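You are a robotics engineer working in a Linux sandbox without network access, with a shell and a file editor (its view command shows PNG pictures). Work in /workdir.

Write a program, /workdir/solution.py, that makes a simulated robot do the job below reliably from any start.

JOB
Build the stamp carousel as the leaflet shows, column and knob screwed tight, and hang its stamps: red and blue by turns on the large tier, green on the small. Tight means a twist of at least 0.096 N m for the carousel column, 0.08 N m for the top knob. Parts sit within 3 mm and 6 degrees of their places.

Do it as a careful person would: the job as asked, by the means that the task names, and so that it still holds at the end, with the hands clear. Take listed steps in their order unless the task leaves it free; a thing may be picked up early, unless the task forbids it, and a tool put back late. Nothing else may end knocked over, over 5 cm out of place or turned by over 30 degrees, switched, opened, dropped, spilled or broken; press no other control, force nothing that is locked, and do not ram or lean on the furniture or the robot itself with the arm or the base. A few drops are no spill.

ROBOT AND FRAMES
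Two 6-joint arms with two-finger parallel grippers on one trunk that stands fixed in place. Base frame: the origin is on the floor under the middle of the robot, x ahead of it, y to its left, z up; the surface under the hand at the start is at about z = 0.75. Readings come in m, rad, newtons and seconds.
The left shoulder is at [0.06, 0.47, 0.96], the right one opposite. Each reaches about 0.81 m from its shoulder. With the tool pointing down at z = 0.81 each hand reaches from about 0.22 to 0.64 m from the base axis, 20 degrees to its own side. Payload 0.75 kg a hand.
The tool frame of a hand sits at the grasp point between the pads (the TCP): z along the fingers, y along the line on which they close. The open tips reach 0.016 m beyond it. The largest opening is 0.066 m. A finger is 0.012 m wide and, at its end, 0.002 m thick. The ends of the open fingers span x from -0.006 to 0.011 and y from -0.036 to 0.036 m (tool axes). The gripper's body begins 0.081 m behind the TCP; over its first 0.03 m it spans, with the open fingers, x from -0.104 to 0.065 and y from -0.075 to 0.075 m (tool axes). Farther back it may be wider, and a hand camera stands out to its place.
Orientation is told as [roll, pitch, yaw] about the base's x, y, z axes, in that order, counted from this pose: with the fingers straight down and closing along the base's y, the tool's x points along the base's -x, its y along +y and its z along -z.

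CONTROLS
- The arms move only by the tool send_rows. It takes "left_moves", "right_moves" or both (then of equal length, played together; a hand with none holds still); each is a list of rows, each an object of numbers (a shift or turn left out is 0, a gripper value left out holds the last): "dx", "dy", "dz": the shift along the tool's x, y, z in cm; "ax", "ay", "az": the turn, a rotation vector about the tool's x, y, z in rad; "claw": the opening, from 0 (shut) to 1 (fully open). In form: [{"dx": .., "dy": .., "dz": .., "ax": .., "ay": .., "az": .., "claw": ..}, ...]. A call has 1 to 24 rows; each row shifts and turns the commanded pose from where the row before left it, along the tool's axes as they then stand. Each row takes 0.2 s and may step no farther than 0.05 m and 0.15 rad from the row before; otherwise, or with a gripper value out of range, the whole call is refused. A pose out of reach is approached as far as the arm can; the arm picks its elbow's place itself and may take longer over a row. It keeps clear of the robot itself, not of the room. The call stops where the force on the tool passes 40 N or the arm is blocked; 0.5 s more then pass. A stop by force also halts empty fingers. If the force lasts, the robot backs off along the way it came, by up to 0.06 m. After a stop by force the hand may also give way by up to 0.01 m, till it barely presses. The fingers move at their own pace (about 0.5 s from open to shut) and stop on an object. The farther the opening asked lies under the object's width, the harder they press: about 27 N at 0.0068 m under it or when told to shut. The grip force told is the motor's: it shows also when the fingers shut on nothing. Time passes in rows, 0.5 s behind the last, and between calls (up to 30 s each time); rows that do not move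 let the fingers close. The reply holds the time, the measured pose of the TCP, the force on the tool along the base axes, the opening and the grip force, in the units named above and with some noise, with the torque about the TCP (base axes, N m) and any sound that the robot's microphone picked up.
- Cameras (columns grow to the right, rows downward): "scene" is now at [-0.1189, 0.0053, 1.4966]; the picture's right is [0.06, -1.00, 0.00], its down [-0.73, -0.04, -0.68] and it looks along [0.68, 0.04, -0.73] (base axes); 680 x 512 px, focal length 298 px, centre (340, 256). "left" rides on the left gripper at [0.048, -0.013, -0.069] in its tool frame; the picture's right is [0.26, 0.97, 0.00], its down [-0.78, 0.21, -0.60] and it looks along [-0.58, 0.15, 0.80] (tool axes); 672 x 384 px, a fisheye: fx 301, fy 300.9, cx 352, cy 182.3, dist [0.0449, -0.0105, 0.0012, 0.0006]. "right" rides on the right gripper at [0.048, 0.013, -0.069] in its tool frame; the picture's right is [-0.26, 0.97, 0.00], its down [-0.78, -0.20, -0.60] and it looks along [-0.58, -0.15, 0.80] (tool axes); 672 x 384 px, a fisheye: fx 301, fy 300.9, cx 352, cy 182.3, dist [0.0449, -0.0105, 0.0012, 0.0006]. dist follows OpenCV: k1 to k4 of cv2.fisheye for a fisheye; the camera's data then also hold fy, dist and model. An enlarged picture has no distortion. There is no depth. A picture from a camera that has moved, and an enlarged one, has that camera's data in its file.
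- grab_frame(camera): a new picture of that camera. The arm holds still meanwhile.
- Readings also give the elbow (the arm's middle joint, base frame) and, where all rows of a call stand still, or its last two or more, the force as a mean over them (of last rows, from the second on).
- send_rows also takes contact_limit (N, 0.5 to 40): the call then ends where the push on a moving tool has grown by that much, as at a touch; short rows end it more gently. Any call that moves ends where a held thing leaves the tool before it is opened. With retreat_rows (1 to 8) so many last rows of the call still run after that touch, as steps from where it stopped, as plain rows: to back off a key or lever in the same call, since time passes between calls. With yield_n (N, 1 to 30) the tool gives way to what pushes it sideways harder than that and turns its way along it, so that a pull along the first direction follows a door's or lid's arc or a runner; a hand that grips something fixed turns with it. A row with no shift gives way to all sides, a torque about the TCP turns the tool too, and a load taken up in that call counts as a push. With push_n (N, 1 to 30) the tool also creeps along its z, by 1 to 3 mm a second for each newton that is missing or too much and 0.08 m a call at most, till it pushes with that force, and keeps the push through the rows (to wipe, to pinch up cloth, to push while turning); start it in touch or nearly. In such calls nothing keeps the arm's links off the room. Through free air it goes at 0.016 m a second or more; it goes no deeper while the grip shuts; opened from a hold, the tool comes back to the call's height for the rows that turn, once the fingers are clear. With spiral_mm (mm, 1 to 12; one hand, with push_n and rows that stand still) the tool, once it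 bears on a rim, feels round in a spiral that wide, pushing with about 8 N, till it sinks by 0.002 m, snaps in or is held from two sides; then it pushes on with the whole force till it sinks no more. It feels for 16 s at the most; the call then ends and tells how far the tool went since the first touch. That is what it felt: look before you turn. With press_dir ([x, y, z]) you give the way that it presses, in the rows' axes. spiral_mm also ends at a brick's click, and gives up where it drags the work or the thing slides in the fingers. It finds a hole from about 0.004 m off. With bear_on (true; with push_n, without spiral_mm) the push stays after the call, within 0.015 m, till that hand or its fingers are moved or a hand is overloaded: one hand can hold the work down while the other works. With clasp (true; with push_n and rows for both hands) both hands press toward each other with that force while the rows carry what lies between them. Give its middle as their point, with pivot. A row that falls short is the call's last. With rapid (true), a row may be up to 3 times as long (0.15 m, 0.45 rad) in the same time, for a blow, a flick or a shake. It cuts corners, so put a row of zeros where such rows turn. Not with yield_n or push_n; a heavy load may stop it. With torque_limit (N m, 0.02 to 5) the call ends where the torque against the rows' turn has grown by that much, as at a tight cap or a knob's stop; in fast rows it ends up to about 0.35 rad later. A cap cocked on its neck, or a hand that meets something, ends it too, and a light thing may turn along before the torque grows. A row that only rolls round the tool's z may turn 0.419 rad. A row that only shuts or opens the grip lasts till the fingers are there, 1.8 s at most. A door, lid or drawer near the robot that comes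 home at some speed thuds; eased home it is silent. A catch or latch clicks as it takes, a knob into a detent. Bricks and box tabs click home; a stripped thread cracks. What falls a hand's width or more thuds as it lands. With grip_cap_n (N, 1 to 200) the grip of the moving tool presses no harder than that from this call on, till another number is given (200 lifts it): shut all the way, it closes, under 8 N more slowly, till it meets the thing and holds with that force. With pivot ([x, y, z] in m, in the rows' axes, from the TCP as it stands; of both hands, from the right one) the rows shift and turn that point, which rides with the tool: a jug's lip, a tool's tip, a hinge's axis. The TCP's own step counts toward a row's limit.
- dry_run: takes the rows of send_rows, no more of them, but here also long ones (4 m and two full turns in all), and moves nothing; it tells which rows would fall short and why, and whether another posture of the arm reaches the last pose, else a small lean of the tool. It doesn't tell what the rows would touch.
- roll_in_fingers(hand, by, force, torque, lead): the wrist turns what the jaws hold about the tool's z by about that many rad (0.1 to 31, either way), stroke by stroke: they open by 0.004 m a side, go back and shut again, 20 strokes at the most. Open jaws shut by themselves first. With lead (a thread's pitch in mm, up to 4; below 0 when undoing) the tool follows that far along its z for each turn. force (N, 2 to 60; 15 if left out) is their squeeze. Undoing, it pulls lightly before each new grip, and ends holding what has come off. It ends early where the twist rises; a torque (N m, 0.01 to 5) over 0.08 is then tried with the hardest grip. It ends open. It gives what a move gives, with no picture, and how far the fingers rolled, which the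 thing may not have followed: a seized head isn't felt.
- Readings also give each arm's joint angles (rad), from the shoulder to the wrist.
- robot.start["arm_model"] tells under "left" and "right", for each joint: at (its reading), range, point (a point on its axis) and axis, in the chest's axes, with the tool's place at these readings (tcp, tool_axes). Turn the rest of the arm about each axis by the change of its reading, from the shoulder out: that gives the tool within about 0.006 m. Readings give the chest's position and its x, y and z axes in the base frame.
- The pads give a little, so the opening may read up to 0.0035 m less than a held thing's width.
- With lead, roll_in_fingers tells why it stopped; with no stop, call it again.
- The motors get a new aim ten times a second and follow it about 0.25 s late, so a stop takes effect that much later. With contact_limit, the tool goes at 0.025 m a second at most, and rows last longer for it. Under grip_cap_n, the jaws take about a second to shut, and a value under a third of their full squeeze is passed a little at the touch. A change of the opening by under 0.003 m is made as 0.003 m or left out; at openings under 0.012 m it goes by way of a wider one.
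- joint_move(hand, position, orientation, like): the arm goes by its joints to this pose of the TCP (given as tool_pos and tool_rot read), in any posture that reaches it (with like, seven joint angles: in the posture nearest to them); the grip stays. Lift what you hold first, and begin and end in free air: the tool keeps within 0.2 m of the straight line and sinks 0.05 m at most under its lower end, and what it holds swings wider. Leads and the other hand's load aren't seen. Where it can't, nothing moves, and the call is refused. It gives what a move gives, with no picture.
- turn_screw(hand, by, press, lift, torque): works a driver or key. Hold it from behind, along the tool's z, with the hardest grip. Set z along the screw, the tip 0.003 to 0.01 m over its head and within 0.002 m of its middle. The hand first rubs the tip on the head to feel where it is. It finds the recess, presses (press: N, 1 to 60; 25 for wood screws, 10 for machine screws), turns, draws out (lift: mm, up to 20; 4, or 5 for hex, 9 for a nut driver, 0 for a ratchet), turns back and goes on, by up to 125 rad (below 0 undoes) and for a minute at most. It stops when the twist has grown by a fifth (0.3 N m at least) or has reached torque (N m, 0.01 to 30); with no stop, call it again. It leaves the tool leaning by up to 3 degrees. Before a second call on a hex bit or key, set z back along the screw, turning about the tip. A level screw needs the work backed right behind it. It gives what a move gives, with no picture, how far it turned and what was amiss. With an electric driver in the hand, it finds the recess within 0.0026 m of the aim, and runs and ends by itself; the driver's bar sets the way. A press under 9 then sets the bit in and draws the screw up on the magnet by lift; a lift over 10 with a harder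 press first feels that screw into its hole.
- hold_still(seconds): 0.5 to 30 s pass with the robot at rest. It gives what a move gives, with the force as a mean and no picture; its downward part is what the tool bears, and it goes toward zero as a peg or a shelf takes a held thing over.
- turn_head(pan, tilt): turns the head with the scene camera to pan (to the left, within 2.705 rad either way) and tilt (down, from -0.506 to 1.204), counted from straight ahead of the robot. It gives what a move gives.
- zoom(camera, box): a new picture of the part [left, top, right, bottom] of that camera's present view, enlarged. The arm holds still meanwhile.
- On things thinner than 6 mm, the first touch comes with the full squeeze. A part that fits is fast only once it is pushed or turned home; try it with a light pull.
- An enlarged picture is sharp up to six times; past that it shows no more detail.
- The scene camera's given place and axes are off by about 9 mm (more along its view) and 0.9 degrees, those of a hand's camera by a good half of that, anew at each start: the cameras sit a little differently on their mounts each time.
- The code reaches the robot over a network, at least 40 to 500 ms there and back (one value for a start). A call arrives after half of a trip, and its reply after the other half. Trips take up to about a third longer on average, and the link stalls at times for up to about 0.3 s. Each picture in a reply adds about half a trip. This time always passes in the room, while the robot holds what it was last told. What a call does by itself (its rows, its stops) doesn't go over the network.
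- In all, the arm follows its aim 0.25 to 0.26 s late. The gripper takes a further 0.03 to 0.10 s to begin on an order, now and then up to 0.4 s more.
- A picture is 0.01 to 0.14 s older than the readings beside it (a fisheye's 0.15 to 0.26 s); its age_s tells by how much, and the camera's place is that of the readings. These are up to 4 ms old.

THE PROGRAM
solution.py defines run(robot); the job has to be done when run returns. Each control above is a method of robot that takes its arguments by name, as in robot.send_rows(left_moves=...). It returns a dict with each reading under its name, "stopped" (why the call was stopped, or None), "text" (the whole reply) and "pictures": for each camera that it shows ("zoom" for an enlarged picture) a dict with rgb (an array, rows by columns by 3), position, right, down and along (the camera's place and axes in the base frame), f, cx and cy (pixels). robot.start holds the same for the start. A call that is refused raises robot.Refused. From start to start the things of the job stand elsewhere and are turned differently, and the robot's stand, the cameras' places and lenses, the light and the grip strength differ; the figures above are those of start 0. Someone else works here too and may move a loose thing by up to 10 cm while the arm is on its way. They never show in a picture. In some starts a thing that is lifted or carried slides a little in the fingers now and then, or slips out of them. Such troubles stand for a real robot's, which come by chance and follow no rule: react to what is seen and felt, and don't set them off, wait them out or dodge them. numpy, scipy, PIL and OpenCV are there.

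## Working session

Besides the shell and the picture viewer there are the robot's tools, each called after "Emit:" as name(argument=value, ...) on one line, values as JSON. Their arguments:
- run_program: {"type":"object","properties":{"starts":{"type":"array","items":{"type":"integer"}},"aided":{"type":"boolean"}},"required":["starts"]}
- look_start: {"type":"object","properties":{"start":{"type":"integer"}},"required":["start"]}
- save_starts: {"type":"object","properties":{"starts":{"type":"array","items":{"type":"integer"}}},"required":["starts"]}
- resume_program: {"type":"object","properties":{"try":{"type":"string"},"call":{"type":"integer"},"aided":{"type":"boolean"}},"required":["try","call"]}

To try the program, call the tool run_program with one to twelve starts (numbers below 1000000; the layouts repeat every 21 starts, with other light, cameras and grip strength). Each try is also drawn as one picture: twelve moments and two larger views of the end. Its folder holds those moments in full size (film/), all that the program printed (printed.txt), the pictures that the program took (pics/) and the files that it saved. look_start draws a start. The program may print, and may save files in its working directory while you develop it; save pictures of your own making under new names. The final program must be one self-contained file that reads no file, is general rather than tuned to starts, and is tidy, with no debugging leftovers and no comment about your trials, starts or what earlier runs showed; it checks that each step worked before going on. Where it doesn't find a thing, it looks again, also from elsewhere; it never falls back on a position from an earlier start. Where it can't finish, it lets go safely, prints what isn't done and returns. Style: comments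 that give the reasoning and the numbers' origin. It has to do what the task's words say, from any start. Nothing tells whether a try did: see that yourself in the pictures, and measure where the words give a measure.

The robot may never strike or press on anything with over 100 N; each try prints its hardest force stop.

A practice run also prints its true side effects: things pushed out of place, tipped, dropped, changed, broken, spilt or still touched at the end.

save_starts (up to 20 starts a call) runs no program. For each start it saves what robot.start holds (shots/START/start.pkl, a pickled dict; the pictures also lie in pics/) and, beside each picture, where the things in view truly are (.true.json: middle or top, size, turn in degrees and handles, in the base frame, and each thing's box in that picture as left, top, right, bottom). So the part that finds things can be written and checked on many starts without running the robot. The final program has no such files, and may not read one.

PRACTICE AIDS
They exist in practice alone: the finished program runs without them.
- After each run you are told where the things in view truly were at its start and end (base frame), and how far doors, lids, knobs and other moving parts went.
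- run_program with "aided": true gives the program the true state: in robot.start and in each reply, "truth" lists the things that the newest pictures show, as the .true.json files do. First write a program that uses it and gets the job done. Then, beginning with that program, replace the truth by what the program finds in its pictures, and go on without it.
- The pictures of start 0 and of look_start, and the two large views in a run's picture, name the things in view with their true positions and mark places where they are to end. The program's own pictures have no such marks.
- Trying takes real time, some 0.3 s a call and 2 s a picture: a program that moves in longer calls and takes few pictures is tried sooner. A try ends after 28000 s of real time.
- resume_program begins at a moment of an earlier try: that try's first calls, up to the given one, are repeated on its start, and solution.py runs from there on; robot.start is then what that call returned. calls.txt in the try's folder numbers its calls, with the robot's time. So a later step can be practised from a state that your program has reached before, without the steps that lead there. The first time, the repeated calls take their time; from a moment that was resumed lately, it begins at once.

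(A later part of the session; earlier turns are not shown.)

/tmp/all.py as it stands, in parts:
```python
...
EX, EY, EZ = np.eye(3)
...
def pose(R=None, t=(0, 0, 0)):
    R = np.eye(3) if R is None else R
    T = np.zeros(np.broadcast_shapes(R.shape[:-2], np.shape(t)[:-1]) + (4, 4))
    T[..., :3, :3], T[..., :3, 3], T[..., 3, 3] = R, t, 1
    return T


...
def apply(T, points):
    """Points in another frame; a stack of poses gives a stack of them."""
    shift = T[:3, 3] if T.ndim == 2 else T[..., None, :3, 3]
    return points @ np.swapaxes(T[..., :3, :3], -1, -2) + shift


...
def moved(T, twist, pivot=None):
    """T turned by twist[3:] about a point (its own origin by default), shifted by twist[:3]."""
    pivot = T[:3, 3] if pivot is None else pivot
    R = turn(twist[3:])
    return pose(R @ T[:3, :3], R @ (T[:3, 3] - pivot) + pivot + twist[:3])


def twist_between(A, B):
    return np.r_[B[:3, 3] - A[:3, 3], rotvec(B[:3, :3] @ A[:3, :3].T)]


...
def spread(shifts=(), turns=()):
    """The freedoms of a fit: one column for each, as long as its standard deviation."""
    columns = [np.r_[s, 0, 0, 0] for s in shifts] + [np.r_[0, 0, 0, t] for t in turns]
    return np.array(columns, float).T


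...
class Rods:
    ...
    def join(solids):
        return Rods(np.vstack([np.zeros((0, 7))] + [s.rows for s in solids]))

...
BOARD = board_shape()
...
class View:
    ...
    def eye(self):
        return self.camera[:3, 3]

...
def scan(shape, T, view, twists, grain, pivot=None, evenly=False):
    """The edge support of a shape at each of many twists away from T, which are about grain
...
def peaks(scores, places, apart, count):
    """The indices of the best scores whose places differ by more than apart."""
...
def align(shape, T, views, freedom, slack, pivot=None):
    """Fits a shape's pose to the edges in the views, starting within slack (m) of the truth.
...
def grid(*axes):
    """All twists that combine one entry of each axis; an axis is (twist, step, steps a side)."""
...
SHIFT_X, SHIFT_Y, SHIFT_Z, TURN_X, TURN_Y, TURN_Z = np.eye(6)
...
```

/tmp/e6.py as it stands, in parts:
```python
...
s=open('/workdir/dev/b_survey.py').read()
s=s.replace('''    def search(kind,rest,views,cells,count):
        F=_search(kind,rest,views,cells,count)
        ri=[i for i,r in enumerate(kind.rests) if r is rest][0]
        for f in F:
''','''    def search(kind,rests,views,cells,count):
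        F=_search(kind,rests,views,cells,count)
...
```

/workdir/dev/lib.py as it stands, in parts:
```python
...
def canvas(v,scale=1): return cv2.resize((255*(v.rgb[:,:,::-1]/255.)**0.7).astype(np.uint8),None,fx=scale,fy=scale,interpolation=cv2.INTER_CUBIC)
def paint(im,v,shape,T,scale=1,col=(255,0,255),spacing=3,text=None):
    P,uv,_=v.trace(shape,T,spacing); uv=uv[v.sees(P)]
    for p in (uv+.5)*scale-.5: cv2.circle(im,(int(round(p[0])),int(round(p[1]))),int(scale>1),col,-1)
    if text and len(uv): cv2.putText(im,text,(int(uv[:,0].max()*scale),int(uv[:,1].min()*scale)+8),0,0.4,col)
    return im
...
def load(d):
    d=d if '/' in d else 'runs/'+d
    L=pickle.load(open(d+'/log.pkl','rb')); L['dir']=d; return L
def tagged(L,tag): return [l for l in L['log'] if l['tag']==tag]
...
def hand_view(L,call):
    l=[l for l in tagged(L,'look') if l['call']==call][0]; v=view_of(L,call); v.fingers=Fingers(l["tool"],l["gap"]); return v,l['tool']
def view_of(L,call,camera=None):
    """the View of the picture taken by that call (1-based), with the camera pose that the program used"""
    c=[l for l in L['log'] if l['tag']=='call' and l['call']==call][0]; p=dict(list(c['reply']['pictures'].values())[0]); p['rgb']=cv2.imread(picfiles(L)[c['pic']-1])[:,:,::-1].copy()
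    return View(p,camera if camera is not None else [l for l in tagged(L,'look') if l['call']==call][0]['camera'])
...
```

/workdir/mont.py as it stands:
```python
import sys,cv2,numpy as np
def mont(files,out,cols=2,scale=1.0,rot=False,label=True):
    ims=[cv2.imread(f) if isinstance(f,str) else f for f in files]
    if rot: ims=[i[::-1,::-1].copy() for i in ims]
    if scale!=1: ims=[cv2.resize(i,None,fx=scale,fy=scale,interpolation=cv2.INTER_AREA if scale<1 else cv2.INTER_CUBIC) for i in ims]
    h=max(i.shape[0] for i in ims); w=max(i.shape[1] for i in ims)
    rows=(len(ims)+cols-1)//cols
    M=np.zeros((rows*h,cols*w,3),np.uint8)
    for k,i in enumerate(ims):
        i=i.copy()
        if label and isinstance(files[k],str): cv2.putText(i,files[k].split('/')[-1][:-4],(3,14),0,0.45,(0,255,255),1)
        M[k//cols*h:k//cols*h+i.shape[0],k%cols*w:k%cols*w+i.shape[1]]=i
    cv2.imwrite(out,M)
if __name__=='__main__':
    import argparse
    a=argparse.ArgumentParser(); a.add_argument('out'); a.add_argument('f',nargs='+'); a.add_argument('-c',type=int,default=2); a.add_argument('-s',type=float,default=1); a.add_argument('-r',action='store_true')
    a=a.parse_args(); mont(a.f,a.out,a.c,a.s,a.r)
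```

```bash
cd /workdir && for s in 0 4 6 10 12 2 3 14 16 13 19; do echo "== $s"; python3 dev/r.py 019_start$s | grep -E "TROUBLE|reloc|gone|lookout|SLID|missed|found (knob|column)" | cut -c1-230 | head -40; done
```

```text
== 0
c9 t5 found column [111. 313.  74.] 0.77 
c9 t5 found knob [ 112. -112.   11.] 0.78 
c50 t130 relocating knob to [-95. 130.  11.] tilt 1.0 with left lean 0.52 at 15 cost 2.1 later 2.0
c319 t695 TROUBLE Trouble('the left arm was stopped on its way')['step', 'build', 'thread', 'line_up', 'carry', 'travel', 'follow']
c325 t702 gone knob [-95. 130.  11.] 0.45
c325 t702 found knob [-92. 131.  11.] 0.87 
c336 t732 held bush SLID 0.90 0.78 grip [-2.3  0.5 17.1] d [-1.4  0.4  2.6] rot [-0.2 -0.7  0.2]
c401 t862 held knob SLID 0.82 0.91 grip [ 2.8 -0.  11.9] d [ 0.9 -0.1  1.6] rot [0.3 3.5 0.1]
c580 t1293 held red stamp SLID 0.80 0.95 grip [ 2.8  0.1 12.6] d [2.9 0.1 1. ] rot [ 1.4  2.8 -0.9]
== 4
c9 t5 found column [111. 312.  74.] 0.77 
c9 t5 found knob [ 107. -100.   11.] 0.83 
c50 t135 lookout left [-20. 270. 120.] for ['sleeve']
c52 t142 lookout left [-180.  -90.  120.] for ['sleeve']
c54 t148 lookout left [ 60. -90. 120.] for ['sleeve']
c56 t155 lookout left [-20. 270. 120.] for ['sleeve']
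c58 t162 lookout left [-100.  270.  120.] for ['sleeve']
c61 t173 lookout right [-180. -360.  120.] for ['sleeve']
c63 t179 lookout right [  60. -270.  120.] for ['sleeve']
c67 t192 lookout left [ 60. 360. 120.] for ['sleeve']
c69 t201 lookout left [ 60.  -0. 120.] for ['sleeve']
c71 t208 lookout left [-180. -180.  120.] for ['sleeve']
c75 t224 lookout right [ -20. -450.  120.] for ['sleeve']
c78 t234 lookout left [-20. 450. 120.] for ['sleeve']
c79 t234 relocating knob to [ 85. 210.  11.] tilt 1.0 with left lean 0.17 at 15 cost 1.5 later 1.9
c216 t555 held bush SLID 0.86 0.76 grip [ 2.2  0.2 13.9] d [-0.4  0.   0.1] rot [ 0.4  3.1 -0.1]
c575 t1343 held red stamp SLID 0.72 0.70 grip [3.4 0.3 8.5] d [ 1.8  0.3 -2.5] rot [  0.1 -73.3   4.7]
c578 t1357 TROUBLE Trouble("the right arm doesn't reach")['step', 'hang', 'move']
c591 t1383 gone blue stamp [  45. -200.   33.] 0.10
c591 t1383 gone red stamp [  85. -270.   33.] 0.31
c599 t1409 held red stamp SLID 0.66 0.79 grip [3.4 0.3 9.9] d [ 2.   0.3 -1.8] rot [  0.3 -99.6   0.2]
c602 t1422 TROUBLE Trouble("the right arm doesn't reach")['step', 'hang', 'move']
c605 t1433 held red stamp SLID 0.72 0.94 grip [ 1.6 -0.1 12.3] d [-1.7 -0.4  2.3] rot [ 2.7 -8.1  1.3]
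c615 t1448 gone red stamp [  85. -230.   33.] 0.42
c700 t1667 relocating blue stamp to [  65. -230.   12.] tilt -0.0 with right lean 2.36 at 56 cost 10.4 later 4.3
c707 t1682 held blue stamp SLID 0.72 0.85 grip [6.2 0.2 8.5] d [ 2.   0.2 -4.3] rot [0.  0.2 0. ]
c726 t1743 held blue stamp SLID 0.69 0.82 grip [ 1.3  0.3 10.3] d [ 0.5  0.3 -3. ] rot [   0.3 -100.5    0.2]
c729 t1757 TROUBLE Trouble("the right arm doesn't reach")['step', 'hang', 'move']
c743 t1782 gone blue stamp [ -15. -230.   33.] 0.38
c773 t1884 TROUBLE Trouble("the large tier isn't to be seen")['step', 'hang', 'sight_tier']
== 6
c9 t5 found column [111. 313.  74.] 0.74 
c9 t5 found knob [123. -78.  11.] 0.91 
c55 t141 relocating knob to [-95. 130.  11.] tilt 1.0 with left lean 0.52 at 15 cost 2.4 later 2.0
c57 t161 TROUBLE Trouble("the knob isn't where it was")['step', 'build', 'make_room', 'relocate', 'pick', 'find_resting', 'lose']
c64 t174 found knob [ 87. -30.  11.] 0.86 
c65 t174 relocating bush to [-95. 130.   5.] tilt 1.0 with left lean -0.35 at 8 cost 2.5 later 1.3
c76 t231 held bush SLID 0.93 0.73 grip [ 2.5 -0.2 11.5] d [ 0.9 -0.3 -0.5] rot [ 0. -1.  0.]
c79 t237 relocating knob to [ 85. 210.  11.] tilt 1.0 with left lean 0.17 at 15 cost 1.4 later 1.9
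c278 t674 held sleeve SLID 0.73 0.71 grip [ 1.1  0.2 13.5] d [-0.9  0.3  2. ] rot [-0.1  0.9  0. ]
c601 t1431 relocating green stamp to [ 105. -210.   33.] tilt 1.0 with right lean 0.35 at 56 cost 1.1 later 1.2
c785 t1875 held green stamp SLID 0.68 1.00 grip [ 1.8 -0.  11.2] d [ 0.9 -0.   0.4] rot [  0.5 -82.4   0.3]
c788 t1891 TROUBLE Trouble("the right arm doesn't reach")['step', 'hang', 'move']
c800 t1914 gone green stamp [ -95. -130.   33.] 0.34
== 10
c9 t5 found knob [ 108. -100.   11.] 0.84 
c51 t127 lookout left [ 60. 270. 200.] for ['column', 'sleeve']
c53 t138 lookout left [ 60. 180. 200.] for ['column']
c55 t148 lookout left [-100.  180.  200.] for ['column']
c57 t160 lookout left [-100. -180.  200.] for ['column']
c59 t173 lookout left [-100.  270.  200.] for ['column']
c61 t186 lookout left [ 60.   0. 200.] for ['column']
c63 t198 lookout left [-180. -270.  200.] for ['column']
c65 t210 lookout left [ 60. 270. 200.] for ['column']
c66 t210 found column [111. 313.  74.] 0.74 
c487 t1102 held red stamp SLID 0.77 0.97 grip [2.7 0.1 7.8] d [ 1.1  0.1 -3.3] rot [-1.3 -4.4  0.9]
c551 t1282 held red stamp SLID 0.74 0.97 grip [ 4.5 -0.1  6.9] d [ 2.8 -0.1 -3.6] rot [ 1.5 -0.8 -0.9]
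c583 t1384 held red stamp SLID 0.77 0.96 grip [1.9 0.  9. ] d [ 0.3  0.  -1.7] rot [-1.9 -1.   1.4]
c699 t1676 held blue stamp SLID 0.70 0.83 grip [4.3 0.1 7.8] d [ 0.5 -0.1 -1. ] rot [-1.2  0.5  1.3]
c787 t1878 held green stamp SLID 0.70 0.98 grip [4.4 0.2 6.9] d [ 2.2  0.2 -3.9] rot [-1.2 -4.6  1.1]
== 12
c9 t6 found knob [ 120. -108.   11.] 0.84 
c53 t140 lookout left [-100.   90.  200.] for ['column']
c55 t151 lookout left [-180. -180.  200.] for ['column']
c57 t163 lookout left [-100.  270.  200.] for ['column']
c58 t163 found column [111. 313.  74.] 0.74 
c58 t163 relocating bush to [ 85. 210.   5.] tilt 1.0 with left lean 0.00 at 8 cost 1.2 later 1.1
c222 t559 held large tier SLID 0.68 0.54 grip [ 4.7  0.3 16.8] d [ 3.8 -0.   5.5] rot [-0.1  0.1  0.4]
c248 t606 held sleeve SLID 0.60 0.78 grip [ 0.6  0.5 11.9] d [-0.1  0.5  1.1] rot [-1.3 -3.2 -0. ]
c250 t612 held sleeve SLID 0.84 0.82 grip [ 2.4  0.4 10.7] d [ 1.8 -0.1 -1.2] rot [0.8 3.2 0.1]
c445 t1060 TROUBLE Trouble('the left arm was stopped on its way')['step', 'build', 'turn_down', 'sweep', 'follow']
c661 t1665 held blue stamp SLID 0.68 0.73 grip [ 3.2 -0.   9.9] d [ 1.3 -0.  -1.4] rot [  0.1 -72.2  -3.1]
c668 t1694 TROUBLE Trouble("the right arm doesn't reach")['step', 'hang', 'move']
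c676 t1705 gone green stamp [ -44. -131.   33.] 0.08
c676 t1705 gone green stamp [ -76. -289.   33.] 0.03
c677 t1705 TROUBLE Trouble("the blue stamp can't be got at")['step', 'hang', 'prepare', 'lose']
c683 t1725 TROUBLE Trouble("the blue stamp can't be got at")['step', 'hang', 'prepare', 'lose']
c689 t1742 TROUBLE Trouble("the blue stamp can't be got at")['step', 'hang', 'prepare', 'lose']
c697 t1778 lookout left [-180.  -90.  120.] for ['blue stamp']
c699 t1783 lookout left [-180.  180.  120.] for ['blue stamp']
c701 t1790 lookout left [-100.  -90.  120.] for ['blue stamp']
c705 t1806 lookout right [-180. -360.  120.] for ['blue stamp']
c707 t1811 lookout right [  60. -180.  120.] for ['blue stamp']
c710 t1822 lookout left [-20. 270. 120.] for ['blue stamp']
c713 t1830 lookout left [ 60. 180. 120.] for ['blue stamp']
c715 t1836 lookout left [-180.   -0.  120.] for ['blue stamp']
c717 t1842 lookout left [-100.  360.  120.] for ['blue stamp']
c720 t1851 lookout right [-100. -450.  120.] for ['blue stamp']
c722 t1856 lookout right [ -20. -180.  120.] for ['blue stamp']
c724 t1863 lookout right [  60. -450.  120.] for ['blue stamp']
c725 t1863 TROUBLE Trouble('no blue stamp is to be found')['step', 'hang', 'prepare']
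c734 t1888 lookout left [-180.  -90.  120.] for ['blue stamp']
c736 t1892 lookout left [-180.   -0.  120.] for ['blue stamp']
c738 t1896 lookout left [-180.  270.  120.] for ['blue stamp']
c741 t1906 lookout right [-100. -270.  120.] for ['blue stamp']
c742 t1906 TROUBLE Trouble("the blue stamp can't be got at")['step', 'hang', 'prepare', 'lose']
c751 t1940 lookout left [-180.  -90.  120.] for ['blue stamp']
c753 t1945 lookout left [-180.  180.  120.] for ['blue stamp']
c755 t1950 lookout left [-180. -180.  120.] for ['blue stamp']
c759 t1965 lookout right [-180. -360.  120.] for ['blue stamp']
c761 t1970 lookout right [  60. -180.  120.] for ['blue stamp']
== 2
c9 t5 found column [111. 313.  74.] 0.78 
c9 t5 found knob [126. -19.  11.] 0.84 
c54 t126 relocating knob to [ 85. 210.  11.] tilt 1.0 with left lean -0.35 at 15 cost 1.7 later 1.9
c239 t539 held sleeve SLID 0.85 0.76 grip [-0.3  0.6 14.9] d [-1.8  0.6  2.8] rot [ 0.1  0.9 -0. ]
c319 t671 held knob SLID 0.86 0.92 grip [ 1.8  0.6 13.7] d [-1.3  0.6  1.6] rot [ 0.1 -0.2 -0. ]
c530 t1196 held red stamp SLID 0.70 0.93 grip [3.5 0.3 8.9] d [ 0.9  0.3 -3.5] rot [ 0.8 -1.4 -0.5]
c604 t1378 held blue stamp SLID 0.79 0.93 grip [3.5 0.3 9.9] d [ 1.  -0.  -1.7] rot [ 0.8  0.  -0.5]
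== 3
c9 t5 found column [111. 313.  74.] 0.76 
c9 t5 found knob [ 119. -116.   11.] 0.81 
c55 t146 lookout left [ 60. 360. 120.] for ['sleeve']
c57 t152 lookout left [-100.  270.  120.] for ['sleeve']
c59 t160 lookout left [-100.  -90.  120.] for ['sleeve']
c62 t170 lookout left [ 60.   0. 120.] for ['sleeve']
c65 t183 lookout right [ -20. -360.  120.] for ['sleeve']
c67 t188 lookout right [-100. -270.  120.] for ['sleeve']
c69 t194 lookout right [  60. -360.  120.] for ['sleeve']
c72 t206 lookout left [-20. 270. 120.] for ['sleeve']
c73 t206 relocating bush to [ 85. 210.   5.] tilt 1.0 with left lean 0.00 at 8 cost 1.1 later 1.1
c328 t744 held knob SLID 0.79 1.00 grip [3.1 0.1 9.9] d [ 1.6  0.1 -1.9] rot [0.5 0.1 0.1]
c472 t1087 TROUBLE Trouble('the left arm was stopped on its way')['step', 'build', 'turn_down', 'sweep', 'follow']
c692 t1628 held blue stamp SLID 0.73 0.98 grip [ 3.4 -0.1  9.1] d [ 1.9 -0.1 -2. ] rot [-0.8 -0.6  0.5]
== 14
c9 t5 found column [111. 313.  74.] 0.80 
c9 t5 found knob [ 107. -100.   11.] 0.83 
c50 t118 relocating knob to [ 85. 210.  11.] tilt 1.0 with left lean 0.35 at 15 cost 1.5 later 1.9
c62 t159 relocating bush to [-95. 130.   5.] tilt 1.0 with left lean -0.35 at 8 cost 1.8 later 1.3
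c86 t222 held column SLID 0.59 0.77 grip [-0.8  0.7 42.6] d [-1.1  0.7 32. ] rot [-1.1 -3.8 -1.5]
c89 t233 TROUBLE Trouble("the carousel isn't as it was")['step', 'build', 'catch_thread', 'line_up', 'sight_stand']
c101 t254 gone large tier [-29. 250.  10.] 0.31
c101 t254 gone small tier [ 81. 138.   8.] 0.37
c101 t254 gone red stamp [ -21. -200.   33.] 0.21
c101 t254 gone red stamp [ -87. -200.   33.] 0.23
c101 t254 gone red stamp [-120. -327.   33.] 0.30
c101 t254 gone red stamp [  34. -268.   33.] 0.29
c101 t254 gone blue stamp [-119. -143.   33.] 0.30
c101 t254 gone blue stamp [ -21. -316.   33.] 0.31
c101 t254 gone blue stamp [ -21. -258.   33.] 0.30
c101 t254 gone blue stamp [  90. -201.   33.] 0.26
c101 t254 gone green stamp [ -24. -117.   33.] 0.22
c101 t254 gone green stamp [ -73. -266.   33.] 0.18
c101 t254 gone green stamp [  45. -142.   33.] 0.24
c101 t254 gone knob [ 85. 210.  11.] 0.30
c101 t254 gone bush [-40. 115.   5.] 0.24
c101 t254 gone bush [-95. 130.   5.] 0.16
c101 t254 gone sleeve [135. 349.  25.] 0.32
c101 t254 found knob [101. 226.  11.] 0.94 
c278 t677 held sleeve SLID 0.83 0.70 grip [ 7.9  0.4 19.1] d [-0.8  0.3  3.6] rot [ 0.9 -1.6  1.7]
c577 t1311 TROUBLE Trouble('the left arm was stopped on its way')['step', 'build', 'turn_down', 'sweep', 'follow']
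c622 t1414 relocating green stamp to [ 85. 290.  33.] tilt 1.0 with left lean 0.52 at 56 cost 1.5 later 1.4
c633 t1452 TROUBLE Trouble('the left arm was stopped on its way')['step', 'hang', 'relocate', 'set_down', 'move', 'follow']
== 16
c9 t5 found column [111. 313.  74.] 0.76 
c9 t5 found knob [ 107. -100.   11.] 0.79 
c50 t126 relocating knob to [ 85. 210.  11.] tilt 1.0 with left lean 0.17 at 15 cost 1.5 later 1.9
c243 t590 held sleeve SLID 0.55 0.72 grip [ 0.1  0.6 16.3] d [-1.8  0.6  4.8] rot [0.1 1.1 0. ]
c245 t596 held sleeve SLID 0.83 0.72 grip [ 0.7  0.6 16.4] d [0.6 0.  0.1] rot [ 0.6 -1.  -0. ]
c295 t688 held bush SLID 0.84 0.86 grip [-0.6  0.7 12.8] d [-1.1  0.3  1.9] rot [-0.   4.6  0.4]
c461 t1083 TROUBLE Trouble('the right arm was stopped on its way')['step', 'hang', 'carry', 'travel', 'follow']
c476 t1117 held red stamp SLID 0.74 0.96 grip [ 1.4  0.4 11.6] d [ 0.4  0.4 -0.6] rot [ 1.7 -0.1 -0.7]
c528 t1264 held red stamp SLID 0.72 0.96 grip [2.6 0.1 7.8] d [ 2.4  0.1 -2.8] rot [-1.3 -1.8  0.7]
c531 t1276 held red stamp SLID 0.74 0.95 grip [ 1.7  0.  11.1] d [-0.8 -0.   3.3] rot [ 1.1 -3.9 -0.6]
c641 t1569 held blue stamp SLID 0.71 0.95 grip [1.7 0.1 9.1] d [ 0.9  0.1 -2.1] rot [-0.9 -0.8  0.6]
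c643 t1573 held blue stamp SLID 0.64 0.85 grip [2.3 0.2 8.8] d [ 0.6  0.1 -0.3] rot [-1.1 11.1  0.7]
== 13
c9 t6 found column [112. 313.  74.] 0.70 
c9 t6 found knob [113. -68.  11.] 0.85 
c50 t128 relocating knob to [ 85. 210.  11.] tilt 1.0 with left lean 0.63 at 15 cost 2.6 later 2.8
== 19
c9 t5 found knob [ 107. -100.   11.] 0.80 
c51 t145 lookout left [-100.  180.  200.] for ['column']
c53 t157 lookout left [-180.  -90.  200.] for ['column']
c57 t176 lookout right [-180. -360.  200.] for ['column']
c59 t187 lookout right [-100.  -90.  200.] for ['column']
c61 t200 lookout right [-100. -450.  200.] for ['column']
c63 t210 lookout right [  60. -270.  200.] for ['column']
c66 t225 lookout left [-100.  270.  200.] for ['column']
c68 t235 lookout left [ 60. 180. 200.] for ['column']
c70 t245 lookout left [-100.  360.  200.] for ['column']
c71 t245 found column [111. 312.  74.] 0.76 
c71 t245 relocating bush to [ 85. 210.   5.] tilt 1.0 with left lean 0.00 at 8 cost 1.3 later 1.2
```

```bash
cd /workdir && python3 dev/r.py 019_start4 560 620 | cut -c1-230
```

```text
c560 t1300 resting large tier 0.68 0.62 grip [ 3.2  3.  81.5] d [ 0.5  1.7 -0.5] rot [ 0.  -0.  -0.8]
c560 t1300 resting red stamp 0.76 1.00 grip [-32.8 -56.7  81.1] d [-0.5  0.6  0.1] rot [ 0.2 -0.6 -0. ]
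c560 t1300 out -0.3
c560 t1300 STATE step10
c560 t1300 plan red stamp right 1.8 lean 50
c560 t1300 fork 4 aside -1.51 cost 0.93
c565 t1323 pushed large tier by -1.51 of -1.51 with right cost 1.19
c566 t1323 resting large tier 0.70 0.50 grip [ 1.5  2.  81.7] d [-1.2  0.7 -0.3] rot [-0.   0.   1.6]
c566 t1323 resting small tier 0.76 0.50 grip [  1.3   2.2 150. ] d [-1.4  0.8 -0. ] rot [0.  0.  1.1]
c566 t1323 fork 4 aside -0.03 cost 0.82
c569 t1333 resting red stamp 0.61 1.00 grip [-109.5 -420.2   -1.2] d [-0.5  0.2 -0.1] rot [-0.  -0.  -0.3]
c573 t1341 gripped red stamp gap 20.7 miss [-1.1  0.1  0. ]
c575 t1343 held red stamp SLID 0.72 0.70 grip [3.4 0.3 8.5] d [ 1.8  0.3 -2.5] rot [  0.1 -73.3   4.7]
c578 t1357 held red stamp 0.66 0.71 grip [3.  0.2 9.1] d [-0.4 -0.   0.6] rot [ 0.  -0.4  0. ]
c578 t1357 resting large tier 0.70 0.66 grip [ 2.7  2.4 81.7] d [ 0.1  1.1 -0.3] rot [ 0.  -0.  -0.1]
c578 t1357 TROUBLE Trouble("the right arm doesn't reach")['step', 'hang', 'move']
c581 t1368 held red stamp 0.70 0.69 grip [3.1 0.2 9. ] d [ 0.1  0.  -0.1] rot [0.  0.1 0. ]
c591 t1383 gone blue stamp [  45. -200.   33.] 0.10
c591 t1383 gone red stamp [  85. -270.   33.] 0.31
c591 t1383 found red stamp [  88. -271.   12.] 0.87 lying
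c591 t1383 found blue stamp [  11. -165.   12.] 0.75 lying
c592 t1383 stack 0.77 0.58 [ 1.5  2.1 -0.2]
c592 t1383 resting large tier 0.68 0.92 grip [ 1.5  2.3 81.8] d [-1.1  0.9 -0.2] rot [-0.   0.   0.4]
c592 t1383 resting small tier 0.76 0.86 grip [  1.4   2.2 149.8] d [-1.3  0.8 -0.2] rot [0. 0. 0.]
c592 t1383 resting large tier 0.68 0.92 grip [ 1.6  2.2 81.8] d [-1.1  0.8 -0.2] rot [ 0.  -0.  -0.1]
c592 t1383 resting red stamp 0.56 0.96 grip [ 65.1 -27.5  81.4] d [0.2 0.3 0.2] rot [0.6 0.4 0. ]
c592 t1383 resting red stamp 0.83 1.00 grip [31.5 64.7 81.4] d [-0.1 -0.7  0.2] rot [ 0.1 -1.  -0. ]
c592 t1383 resting red stamp 0.78 1.00 grip [-61.1  32.2  81.4] d [0.6 0.  0.2] rot [ 0.7 -0.1  0. ]
c592 t1383 resting large tier 0.69 0.92 grip [ 1.6  2.2 81.8] d [-1.1  0.8 -0.2] rot [-0.  0.  0.]
c592 t1383 resting small tier 0.76 0.86 grip [  1.4   2.2 149.8] d [-1.3  0.8 -0.2] rot [0. 0. 0.]
c592 t1383 STATE stock592
c592 t1383 plan red stamp right 3.3 lean 72
c592 t1383 fork 4 aside -0.03 cost 1.16
c595 t1402 resting red stamp 0.65 0.93 grip [  67.9 -259.8   10.9] d [-0.7 -0.6  0. ] rot [0. 0. 1.]
c597 t1407 gripped red stamp gap 20.4 miss [-0.1 -0.6 -0.7]
c599 t1409 held red stamp SLID 0.66 0.79 grip [3.4 0.3 9.9] d [ 2.   0.3 -1.8] rot [  0.3 -99.6   0.2]
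c602 t1422 held red stamp 0.67 0.74 grip [ 3.3  0.3 10. ] d [-0.1  0.   0. ] rot [-0.   3.9 -0. ]
c602 t1422 resting large tier 0.62 0.97 grip [ 1.9  2.9 82.5] d [-0.8  1.5  0.5] rot [ 0.  -0.  -0.4]
c602 t1422 TROUBLE Trouble("the right arm doesn't reach")['step', 'hang', 'move']
c605 t1433 held red stamp SLID 0.72 0.94 grip [ 1.6 -0.1 12.3] d [-1.7 -0.4  2.3] rot [ 2.7 -8.1  1.3]
c615 t1448 gone red stamp [  85. -230.   33.] 0.42
c615 t1448 found red stamp [ 109. -234.   12.] 0.89 lying
c616 t1448 stack 0.77 0.58 [ 1.6  2.1 -0.3]
c616 t1448 resting large tier 0.68 0.92 grip [ 1.4  2.  81.9] d [-1.3  0.7 -0.1] rot [-0.   0.   0.3]
c616 t1448 resting small tier 0.76 0.86 grip [  1.2   2.2 149.9] d [-1.4  0.8 -0.1] rot [-0.  -0.  -0.1]
c616 t1448 resting large tier 0.69 0.92 grip [ 1.5  2.4 81.9] d [-1.2  1.  -0.1] rot [-0.   0.   0.2]
c616 t1448 resting red stamp 0.62 0.96 grip [ 65.7 -26.7  81.6] d [0.9 0.7 0.2] rot [-0.8  2.2  0. ]
c616 t1448 resting red stamp 0.83 1.00 grip [31.3 64.6 81.6] d [-0.  -1.1  0.2] rot [ 0.1 -1.  -0. ]
c616 t1448 resting red stamp 0.79 1.00 grip [-61.2  32.2  81.5] d [0.6 0.  0.2] rot [ 0.6 -0.2  0. ]
c616 t1448 resting large tier 0.69 0.92 grip [ 1.5  2.3 81.8] d [-1.1  0.9 -0.2] rot [ 0.  -0.  -0.1]
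c616 t1448 resting small tier 0.76 0.86 grip [  1.4   2.2 149.8] d [-1.3  0.8 -0.2] rot [0. 0. 0.]
c616 t1448 STATE stock616
c616 t1448 plan red stamp right 3.8 lean 60
c616 t1448 fork 4 aside -0.03 cost 0.96
c619 t1464 resting red stamp 0.67 1.00 grip [  87.7 -228.6   10.8] d [ 0.6 -0.4 -0. ] rot [-0.   0.  -1.1]
```

View /tmp/a.png

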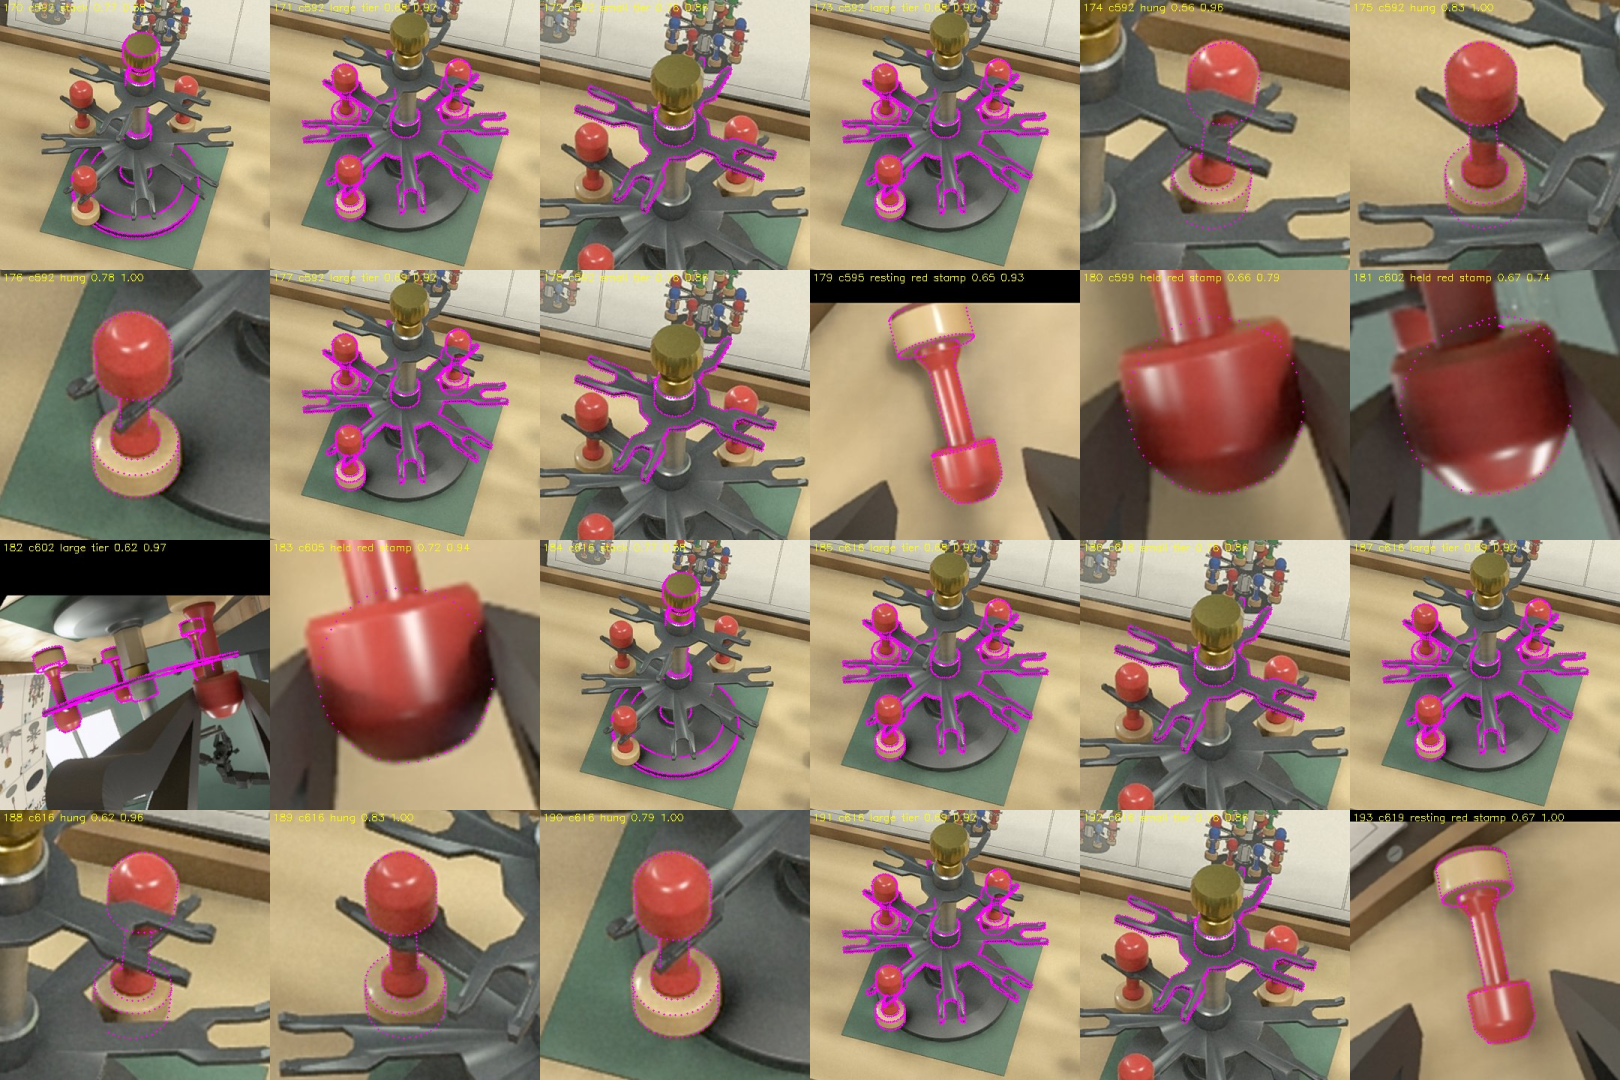

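```bash
cd /workdir && cat > /tmp/st.py <<'E'
exec(open('/workdir/dev/lib.py').read())
for n in sys.argv[1:]:
    L=load(n)
    for l in tagged(L,'call'):
        r=l['reply']
        if r.get('stopped') or 'out of reach' in r.get('text','') or 'heard' in r.get('text','') or 'sound' in r.get('text','').lower():
            print(n,l['call'],f"t{l['t']:.0f}",l['name'],r.get('stopped'),'|',' | '.join(x for x in r['text'].split('\n') if not x.startswith(('t:','left_','right_','chest','head pan','left joints','right joints')))[:400])
E
python3 /tmp/st.py 019_start{0,4,6,9,10,12,2,3,14,16,13,19}
```

```text
019_start0 319 t695 send_rows stopped in row 6 (left hand): the held thing left the tool; the commanded pose is now the measured one | stopped in row 6 (left hand): the held thing left the tool; the commanded pose is now the measured one
019_start12 445 t1060 send_rows stopped in row 24 (left hand): the held thing left the tool; the commanded pose is now the measured one | stopped in row 24 (left hand): the held thing left the tool; the commanded pose is now the measured one
019_start3 472 t1087 send_rows stopped in row 19 (left hand): the held thing left the tool; the commanded pose is now the measured one | stopped in row 19 (left hand): the held thing left the tool; the commanded pose is now the measured one
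019_start14 577 t1311 send_rows stopped in row 13 (left hand): the held thing left the tool; the commanded pose is now the measured one | stopped in row 13 (left hand): the held thing left the tool; the commanded pose is now the measured one
019_start14 633 t1452 send_rows stopped in row 5 (left hand): the held thing left the tool; the commanded pose is now the measured one | stopped in row 5 (left hand): the held thing left the tool; the commanded pose is now the measured one
019_start16 461 t1083 send_rows stopped in row 5 (right hand): the held thing left the tool; the commanded pose is now the measured one | stopped in row 5 (right hand): the held thing left the tool; the commanded pose is now the measured one
```

```bash
cd /workdir && python3 dev/r.py 019_start14 78 104 | cut -c1-230 | grep -v -E "gone|found"
```

```text
c79 t206 plan column left 1.7 lean -0
c81 t212 resting column 0.65 1.00 grip [111.1 312.4  75. ] d [ 0.6 -0.4 -0. ] rot [0.  0.  0.4]
c84 t220 gripped column gap 7.1 miss [1.1 0.4 0.5]
c86 t222 held column SLID 0.59 0.77 grip [-0.8  0.7 42.6] d [-1.1  0.7 32. ] rot [-1.1 -3.8 -1.5]
c89 t233 held column 0.68 0.73 grip [ 2.4  0.5 39.8] d [ 3.1 -0.2 -2.8] rot [  1.3   5.  -11.6]
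c89 t233 stack 0.23 0.56 [0.7 3.7 0. ]
c89 t233 TROUBLE Trouble("the carousel isn't as it was")['step', 'build', 'catch_thread', 'line_up', 'sight_stand']
c91 t238 held column 0.80 0.73 grip [ 2.4 -0.1 38.4] d [ 0.1 -0.5 -1.4] rot [-0.3  0.1  2.3]
c102 t254 stack 0.75 1.00 [11.6 15.4 -0. ]
c102 t254 STATE stock102
c102 t254 plan column left 1.7 lean -10
c104 t290 resting column 0.70 1.00 grip [-93.7 -91.6  74.9] d [ 1.3 -1.6 -0.1] rot [-0.   0.   2.4]
```

View /tmp/a.png

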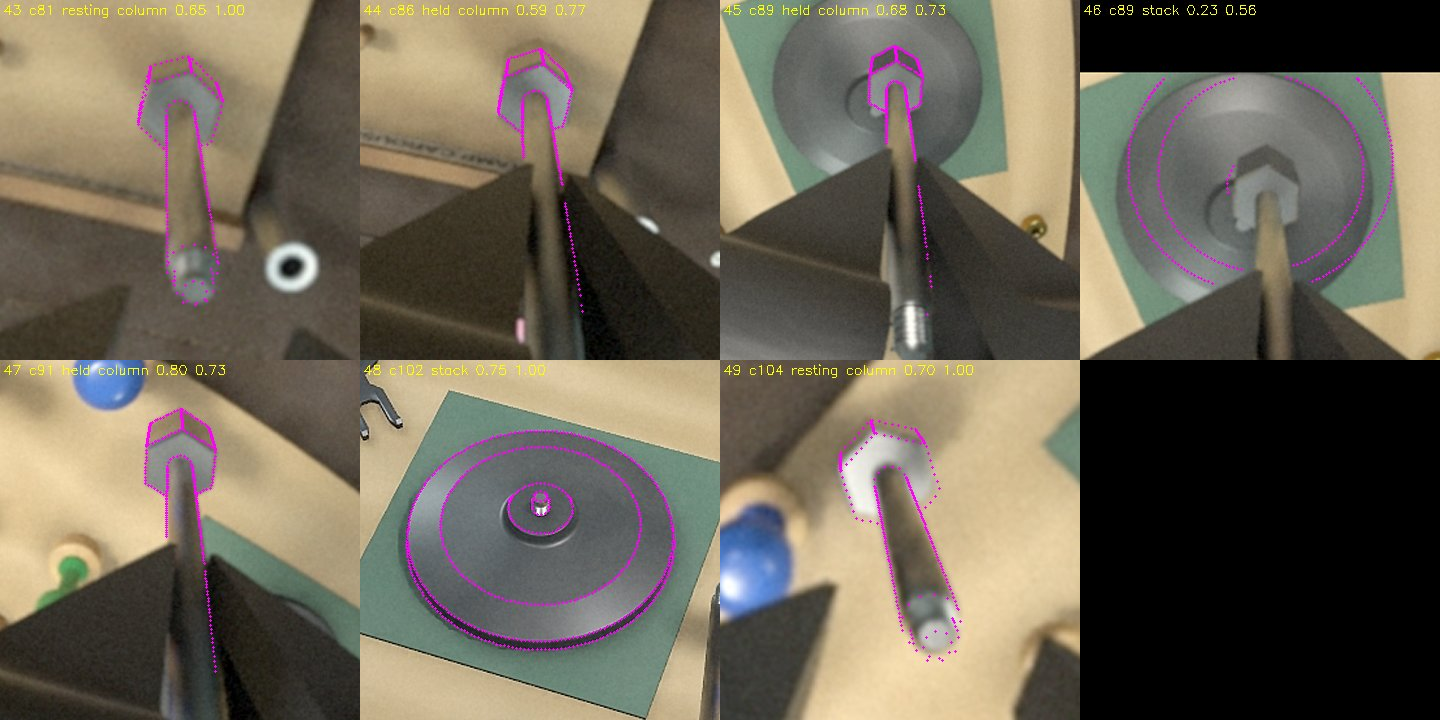

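```bash
cd /workdir && cat > /tmp/cl.py <<'E'
exec(open('/workdir/dev/lib.py').read())
L=load(sys.argv[1]); c0,c1=map(int,sys.argv[2:4]); side=sys.argv[4] if len(sys.argv)>4 else 'left'
base=tagged(L,'board')[-1]['base']
for l in tagged(L,'call'):
    if c0<=l['call']<=c1:
        r=l['reply']; 
        if side+'_tool_pos' not in r: print(l['call'],l['name']); continue
        print(l['call'],f"t{l['t']:.1f}",l['name'],len(l['kw'].get(side+'_moves',[])),(apply(base,np.array(r[side+'_tool_pos']))*1e3).round(1),np.round(r[side+'_tool_rot'],2),'f',r[side+'_force'],'tq',r[side+'_ft_torque'],f"gap {r[side+'_finger_gap']*1e3:.1f} grip {r[side+'_grip_force']}",r['stopped'] or '')
E
python3 /tmp/cl.py 019_start14 79 93; grep -n "" runs/019_start14/printed.txt | head; ls runs/019_start14/film | head -20
```

```text
79 t206.4 send_rows 5 [-76.3 139.1  45.8] [-0.01  0.35  0.77] f [0.3, -0.2, -0.9] tq [-0.01, -0.03, 0.02] gap 29.6 grip 0.2 
80 t212.1 send_rows 16 [126.9 317.6 188.7] [ 0.02 -0.02 -0.01] f [-1.0, -0.6, -0.4] tq [0.07, 0.04, -0.04] gap 21.8 grip 0.0 
81 grab_frame
82 t217.3 send_rows 17 [129.8 316.2  93.3] [ 0.01 -0.02 -0.01] f [1.3, 0.0, -0.4] tq [0.02, 0.01, 0.03] gap 21.8 grip 0.1 
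83 t218.7 send_rows 4 [128.  316.1  93. ] [ 0.01 -0.02 -0.02] f [1.1, 0.1, -1.5] tq [0.03, 0.0, -0.02] gap 21.8 grip 0.0 
84 t220.2 send_rows 3 [126.9 316.1  93.3] [ 0.01 -0.01 -0.02] f [-1.5, -0.7, -0.4] tq [0.01, -0.06, 0.0] gap 7.1 grip 33.4 
85 t222.0 send_rows 6 [126.4 316.3 113.3] [ 0.01 -0.01 -0.02] f [-0.7, 0.2, -1.4] tq [0.06, -0.11, -0.05] gap 7.1 grip 33.2 
86 grab_frame
87 t231.9 send_rows 24 [ 13.8   3.5 171.4] [-0.02 -0.01  1.03] f [0.1, -0.8, -0.3] tq [0.04, 0.01, -0.04] gap 7.1 grip 33.0 
88 t233.3 send_rows 4 [ 13.5   4.2 150. ] [-0.02 -0.01  1.04] f [-0.4, -0.3, -1.9] tq [0.0, -0.02, -0.01] gap 7.1 grip 33.1 
89 grab_frame
90 t238.4 send_rows 14 [-80.1 -88.2 145.7] [-0.01 -0.04  0.25] f [0.4, -0.9, -1.8] tq [0.06, 0.04, 0.02] gap 7.1 grip 33.1 
91 grab_frame
92 t241.7 send_rows 7 [-81.4 -85.8 119.2] [-0.02 -0.04  0.25] f [-0.8, 0.3, -1.8] tq [-0.05, -0.07, -0.02] gap 7.1 grip 33.0 
93 t242.9 send_rows 3 [-81.6 -85.5 119.4] [-0.02 -0.04  0.25] f [-0.6, 1.1, -1.5] tq [-0.08, -0.06, -0.03] gap 18.4 grip 0.2 
1:Mishap: the carousel isn't as it was.
2:Mishap: the left arm was stopped on its way.
3:Mishap: the left arm was stopped on its way.
4:Not done: turn the greens in line with the reds.
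00_0s.png
01_64s.png
02_111s.png
03_212s.png
04_361s.png
05_567s.png
06_784s.png
07_1074s.png
08_1325s.png
09_1641s.png
10_1922s.png
11_2349s.png
```

```bash
cd /workdir && cat > /tmp/a14.py <<'E'
exec(open('/workdir/dev/lib.py').read())
L=load('019_start14')
ims=[]
for c in (81,86,89):
    v,_=hand_view(L,c); ims.append(cv2.resize(canvas(v),(672,384)))
looks=[l['call'] for l in tagged(L,'look') if l['arm']=='scene']; print(looks[:14])
for c in (looks[4],[c for c in looks if c>90][0],[c for c in looks if c>90][1]):
    v=view_of(L,c); im=canvas(v); paint(im,v,BOARD,np.eye(4)); ims.append(cv2.resize(im,(672,384)))
mont(ims,'/tmp/a.png',3,0.8)
E
python3 /tmp/a14.py
```

```text
[3, 4, 5, 6, 7, 8, 9, 10, 99, 100, 101, 102, 123, 213]
```

View /tmp/a.png

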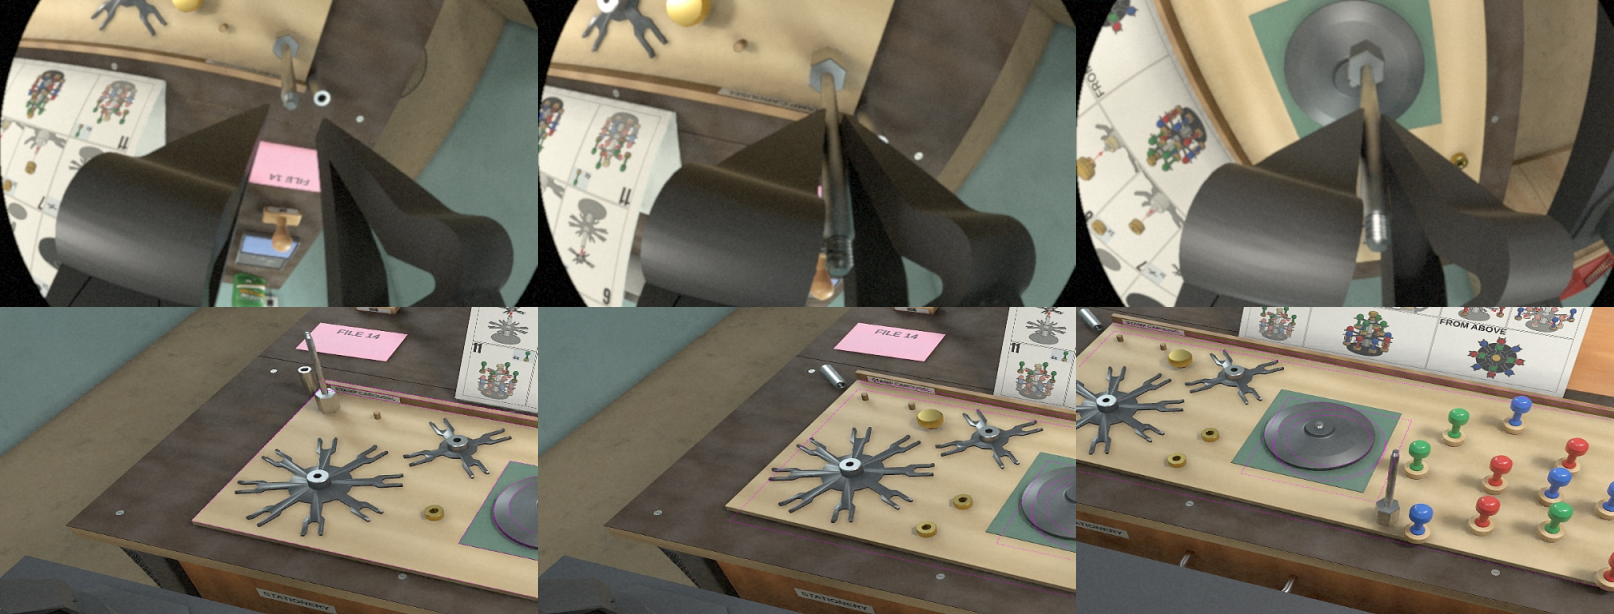

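```bash
cd /workdir && cat > /tmp/a14.py <<'E'
exec(open('/workdir/dev/lib.py').read())
L=load('019_start14')
ims=[]
for c in (76,81,86,89,91):
    try: v,_=hand_view(L,c)
    except Exception as e: print(c,e); continue
    tw=grid((SHIFT_X,.002,15),(SHIFT_Y,.002,15)); s=scan(BOARD,np.eye(4),v,tw,.002)
    f=max((align(BOARD,moved(np.eye(4),tw[k]),[v],spread([.004*EX,.004*EY],[.02*EZ]),.004) for k in peaks(s,tw[:,:2],.004,4)),key=lambda f:f.score)
    print(c,f.score,f.seen,twist_between(np.eye(4),f.pose)*1e3)
    im=canvas(v); paint(im,v,BOARD,np.eye(4)); paint(im,v,BOARD,f.pose,col=(0,255,0)); ims.append(im)
vs=[view_of(L,c) for c in (99,100,101)]
f=align(BOARD,pose(t=(.012,.016,0)),vs,spread([.01*EX,.01*EY],[.05*EZ]),.008); print(f.score,twist_between(np.eye(4),f.pose)*1e3)
mont(ims,'/tmp/a.png',3,0.8)
E
python3 /tmp/a14.py; for s in 0 4 6 9 10 12 2 3 14 16 13 19; do echo -n "$s: "; python3 - <<E
exec(open('/workdir/dev/lib.py').read())
L=load('019_start$s')
print([(s['label'],tuple((s['state']['stand'][:2,3]*1e3).round().astype(int).tolist())) for s in tagged(L,'state') if s['label'] in('step1s','step1','step6','step7s','step7','step11','step15','step19')])
E
done
```

```text
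76 0.7167744492808618 0.1714939024390244 [-0.07  1.08  0.    0.    0.    2.28]
81 0.8618943088156485 0.30193236714975846 [0.06 0.07 0.   0.   0.   0.85]
86 0.8818733977210298 0.21309090909090908 [-0.29 -0.17  0.    0.    0.    1.77]
89 0.8095008914238908 0.3448275862068966 [ 11.78  15.16   0.     0.     0.   -23.71]
91 0.9261763098324015 0.2753368482718219 [ 12.73  13.95   0.     0.     0.   -18.69]
0.9416968963506475 [ 11.73  15.53   0.     0.     0.   -23.47]
0: [('step1s', (0, -1)), ('step1', (-6, -2)), ('step6', (-4, -1)), ('step7s', (-5, -2)), ('step7', (-5, -3)), ('step11', (-5, -3)), ('step15', (-5, -3)), ('step19', (-5, -3)), ('step19', (-5, -3))]
4: [('step1s', (0, 1)), ('step1', (-1, 2)), ('step6', (-2, 2)), ('step7s', (0, 1)), ('step7', (3, 1)), ('step11', (3, 1)), ('step19', (3, 1)), ('step19', (3, 1))]
6: [('step1s', (-1, 0)), ('step1', (-9, 0)), ('step6', (-8, 1)), ('step7s', (-11, 3)), ('step7', (-14, 4)), ('step11', (-14, 4)), ('step15', (-14, 4)), ('step19', (-14, 4)), ('step19', (-14, 4))]
9: [('step1s', (-2, 2)), ('step1', (-2, 2)), ('step6', (-1, 2))]
10: [('step1s', (-2, 2)), ('step1', (-2, 3)), ('step6', (-2, 2)), ('step7s', (-1, 3)), ('step7', (-1, 2)), ('step11', (-1, 2)), ('step15', (-1, 2)), ('step19', (-1, 2)), ('step19', (-1, 2))]
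12: [('step1s', (-1, 2)), ('step1', (-7, 4)), ('step6', (-7, 4)), ('step7s', (-7, 4)), ('step7', (-2, 1)), ('step11', (-2, 1))]
2: [('step1s', (0, 0)), ('step1', (-6, -1)), ('step6', (-2, -1)), ('step7s', (-3, -1)), ('step7', (-4, 0)), ('step11', (-4, 0)), ('step15', (-4, 0)), ('step19', (-4, 0)), ('step19', (-4, 0)), ('step19', (-4, 0)), ('step19', (-4, 0))]
3: [('step1s', (-1, 1)), ('step1', (-7, 1)), ('step6', (-7, 2)), ('step7s', (-11, 4)), ('step7', (-28, 5)), ('step11', (-28, 5)), ('step15', (-28, 5)), ('step19', (-28, 5)), ('step19', (-28, 5)), ('step19', (-28, 5))]
14: [('step1s', (9, 16)), ('step1', (4, 14)), ('step6', (3, 15)), ('step7s', (5, 14)), ('step7', (-6, 11)), ('step11', (-6, 11)), ('step15', (-6, 11)), ('step19', (-6, 11)), ('step19', (-6, 11)), ('step19', (-6, 11)), ('step19', (-6, 11)), ('step19', (-6, 11)), ('step19', (-6, 11)), ('step19', (-6, 11))]
16: [('step1s', (-2, 1)), ('step1', (-2, 2)), ('step6', (0, -1)), ('step7s', (0, -2)), ('step7', (2, -1)), ('step11', (2, -1)), ('step15', (2, -1)), ('step19', (2, -1)), ('step19', (2, -1))]
13: [('step1s', (-3, 3)), ('step1', (-9, 4)), ('step6', (-8, 4)), ('step7s', (-8, 4)), ('step7', (1, 6)), ('step11', (1, 6)), ('step15', (1, 6)), ('step19', (1, 6)), ('step19', (1, 6))]
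19: [('step1s', (0, 0)), ('step1', (1, 1)), ('step6', (0, -1)), ('step7s', (1, 0)), ('step7', (3, -1)), ('step11', (3, -1)), ('step15', (3, -1)), ('step19', (3, -1)), ('step19', (3, -1)), ('step19', (3, -1))]
```

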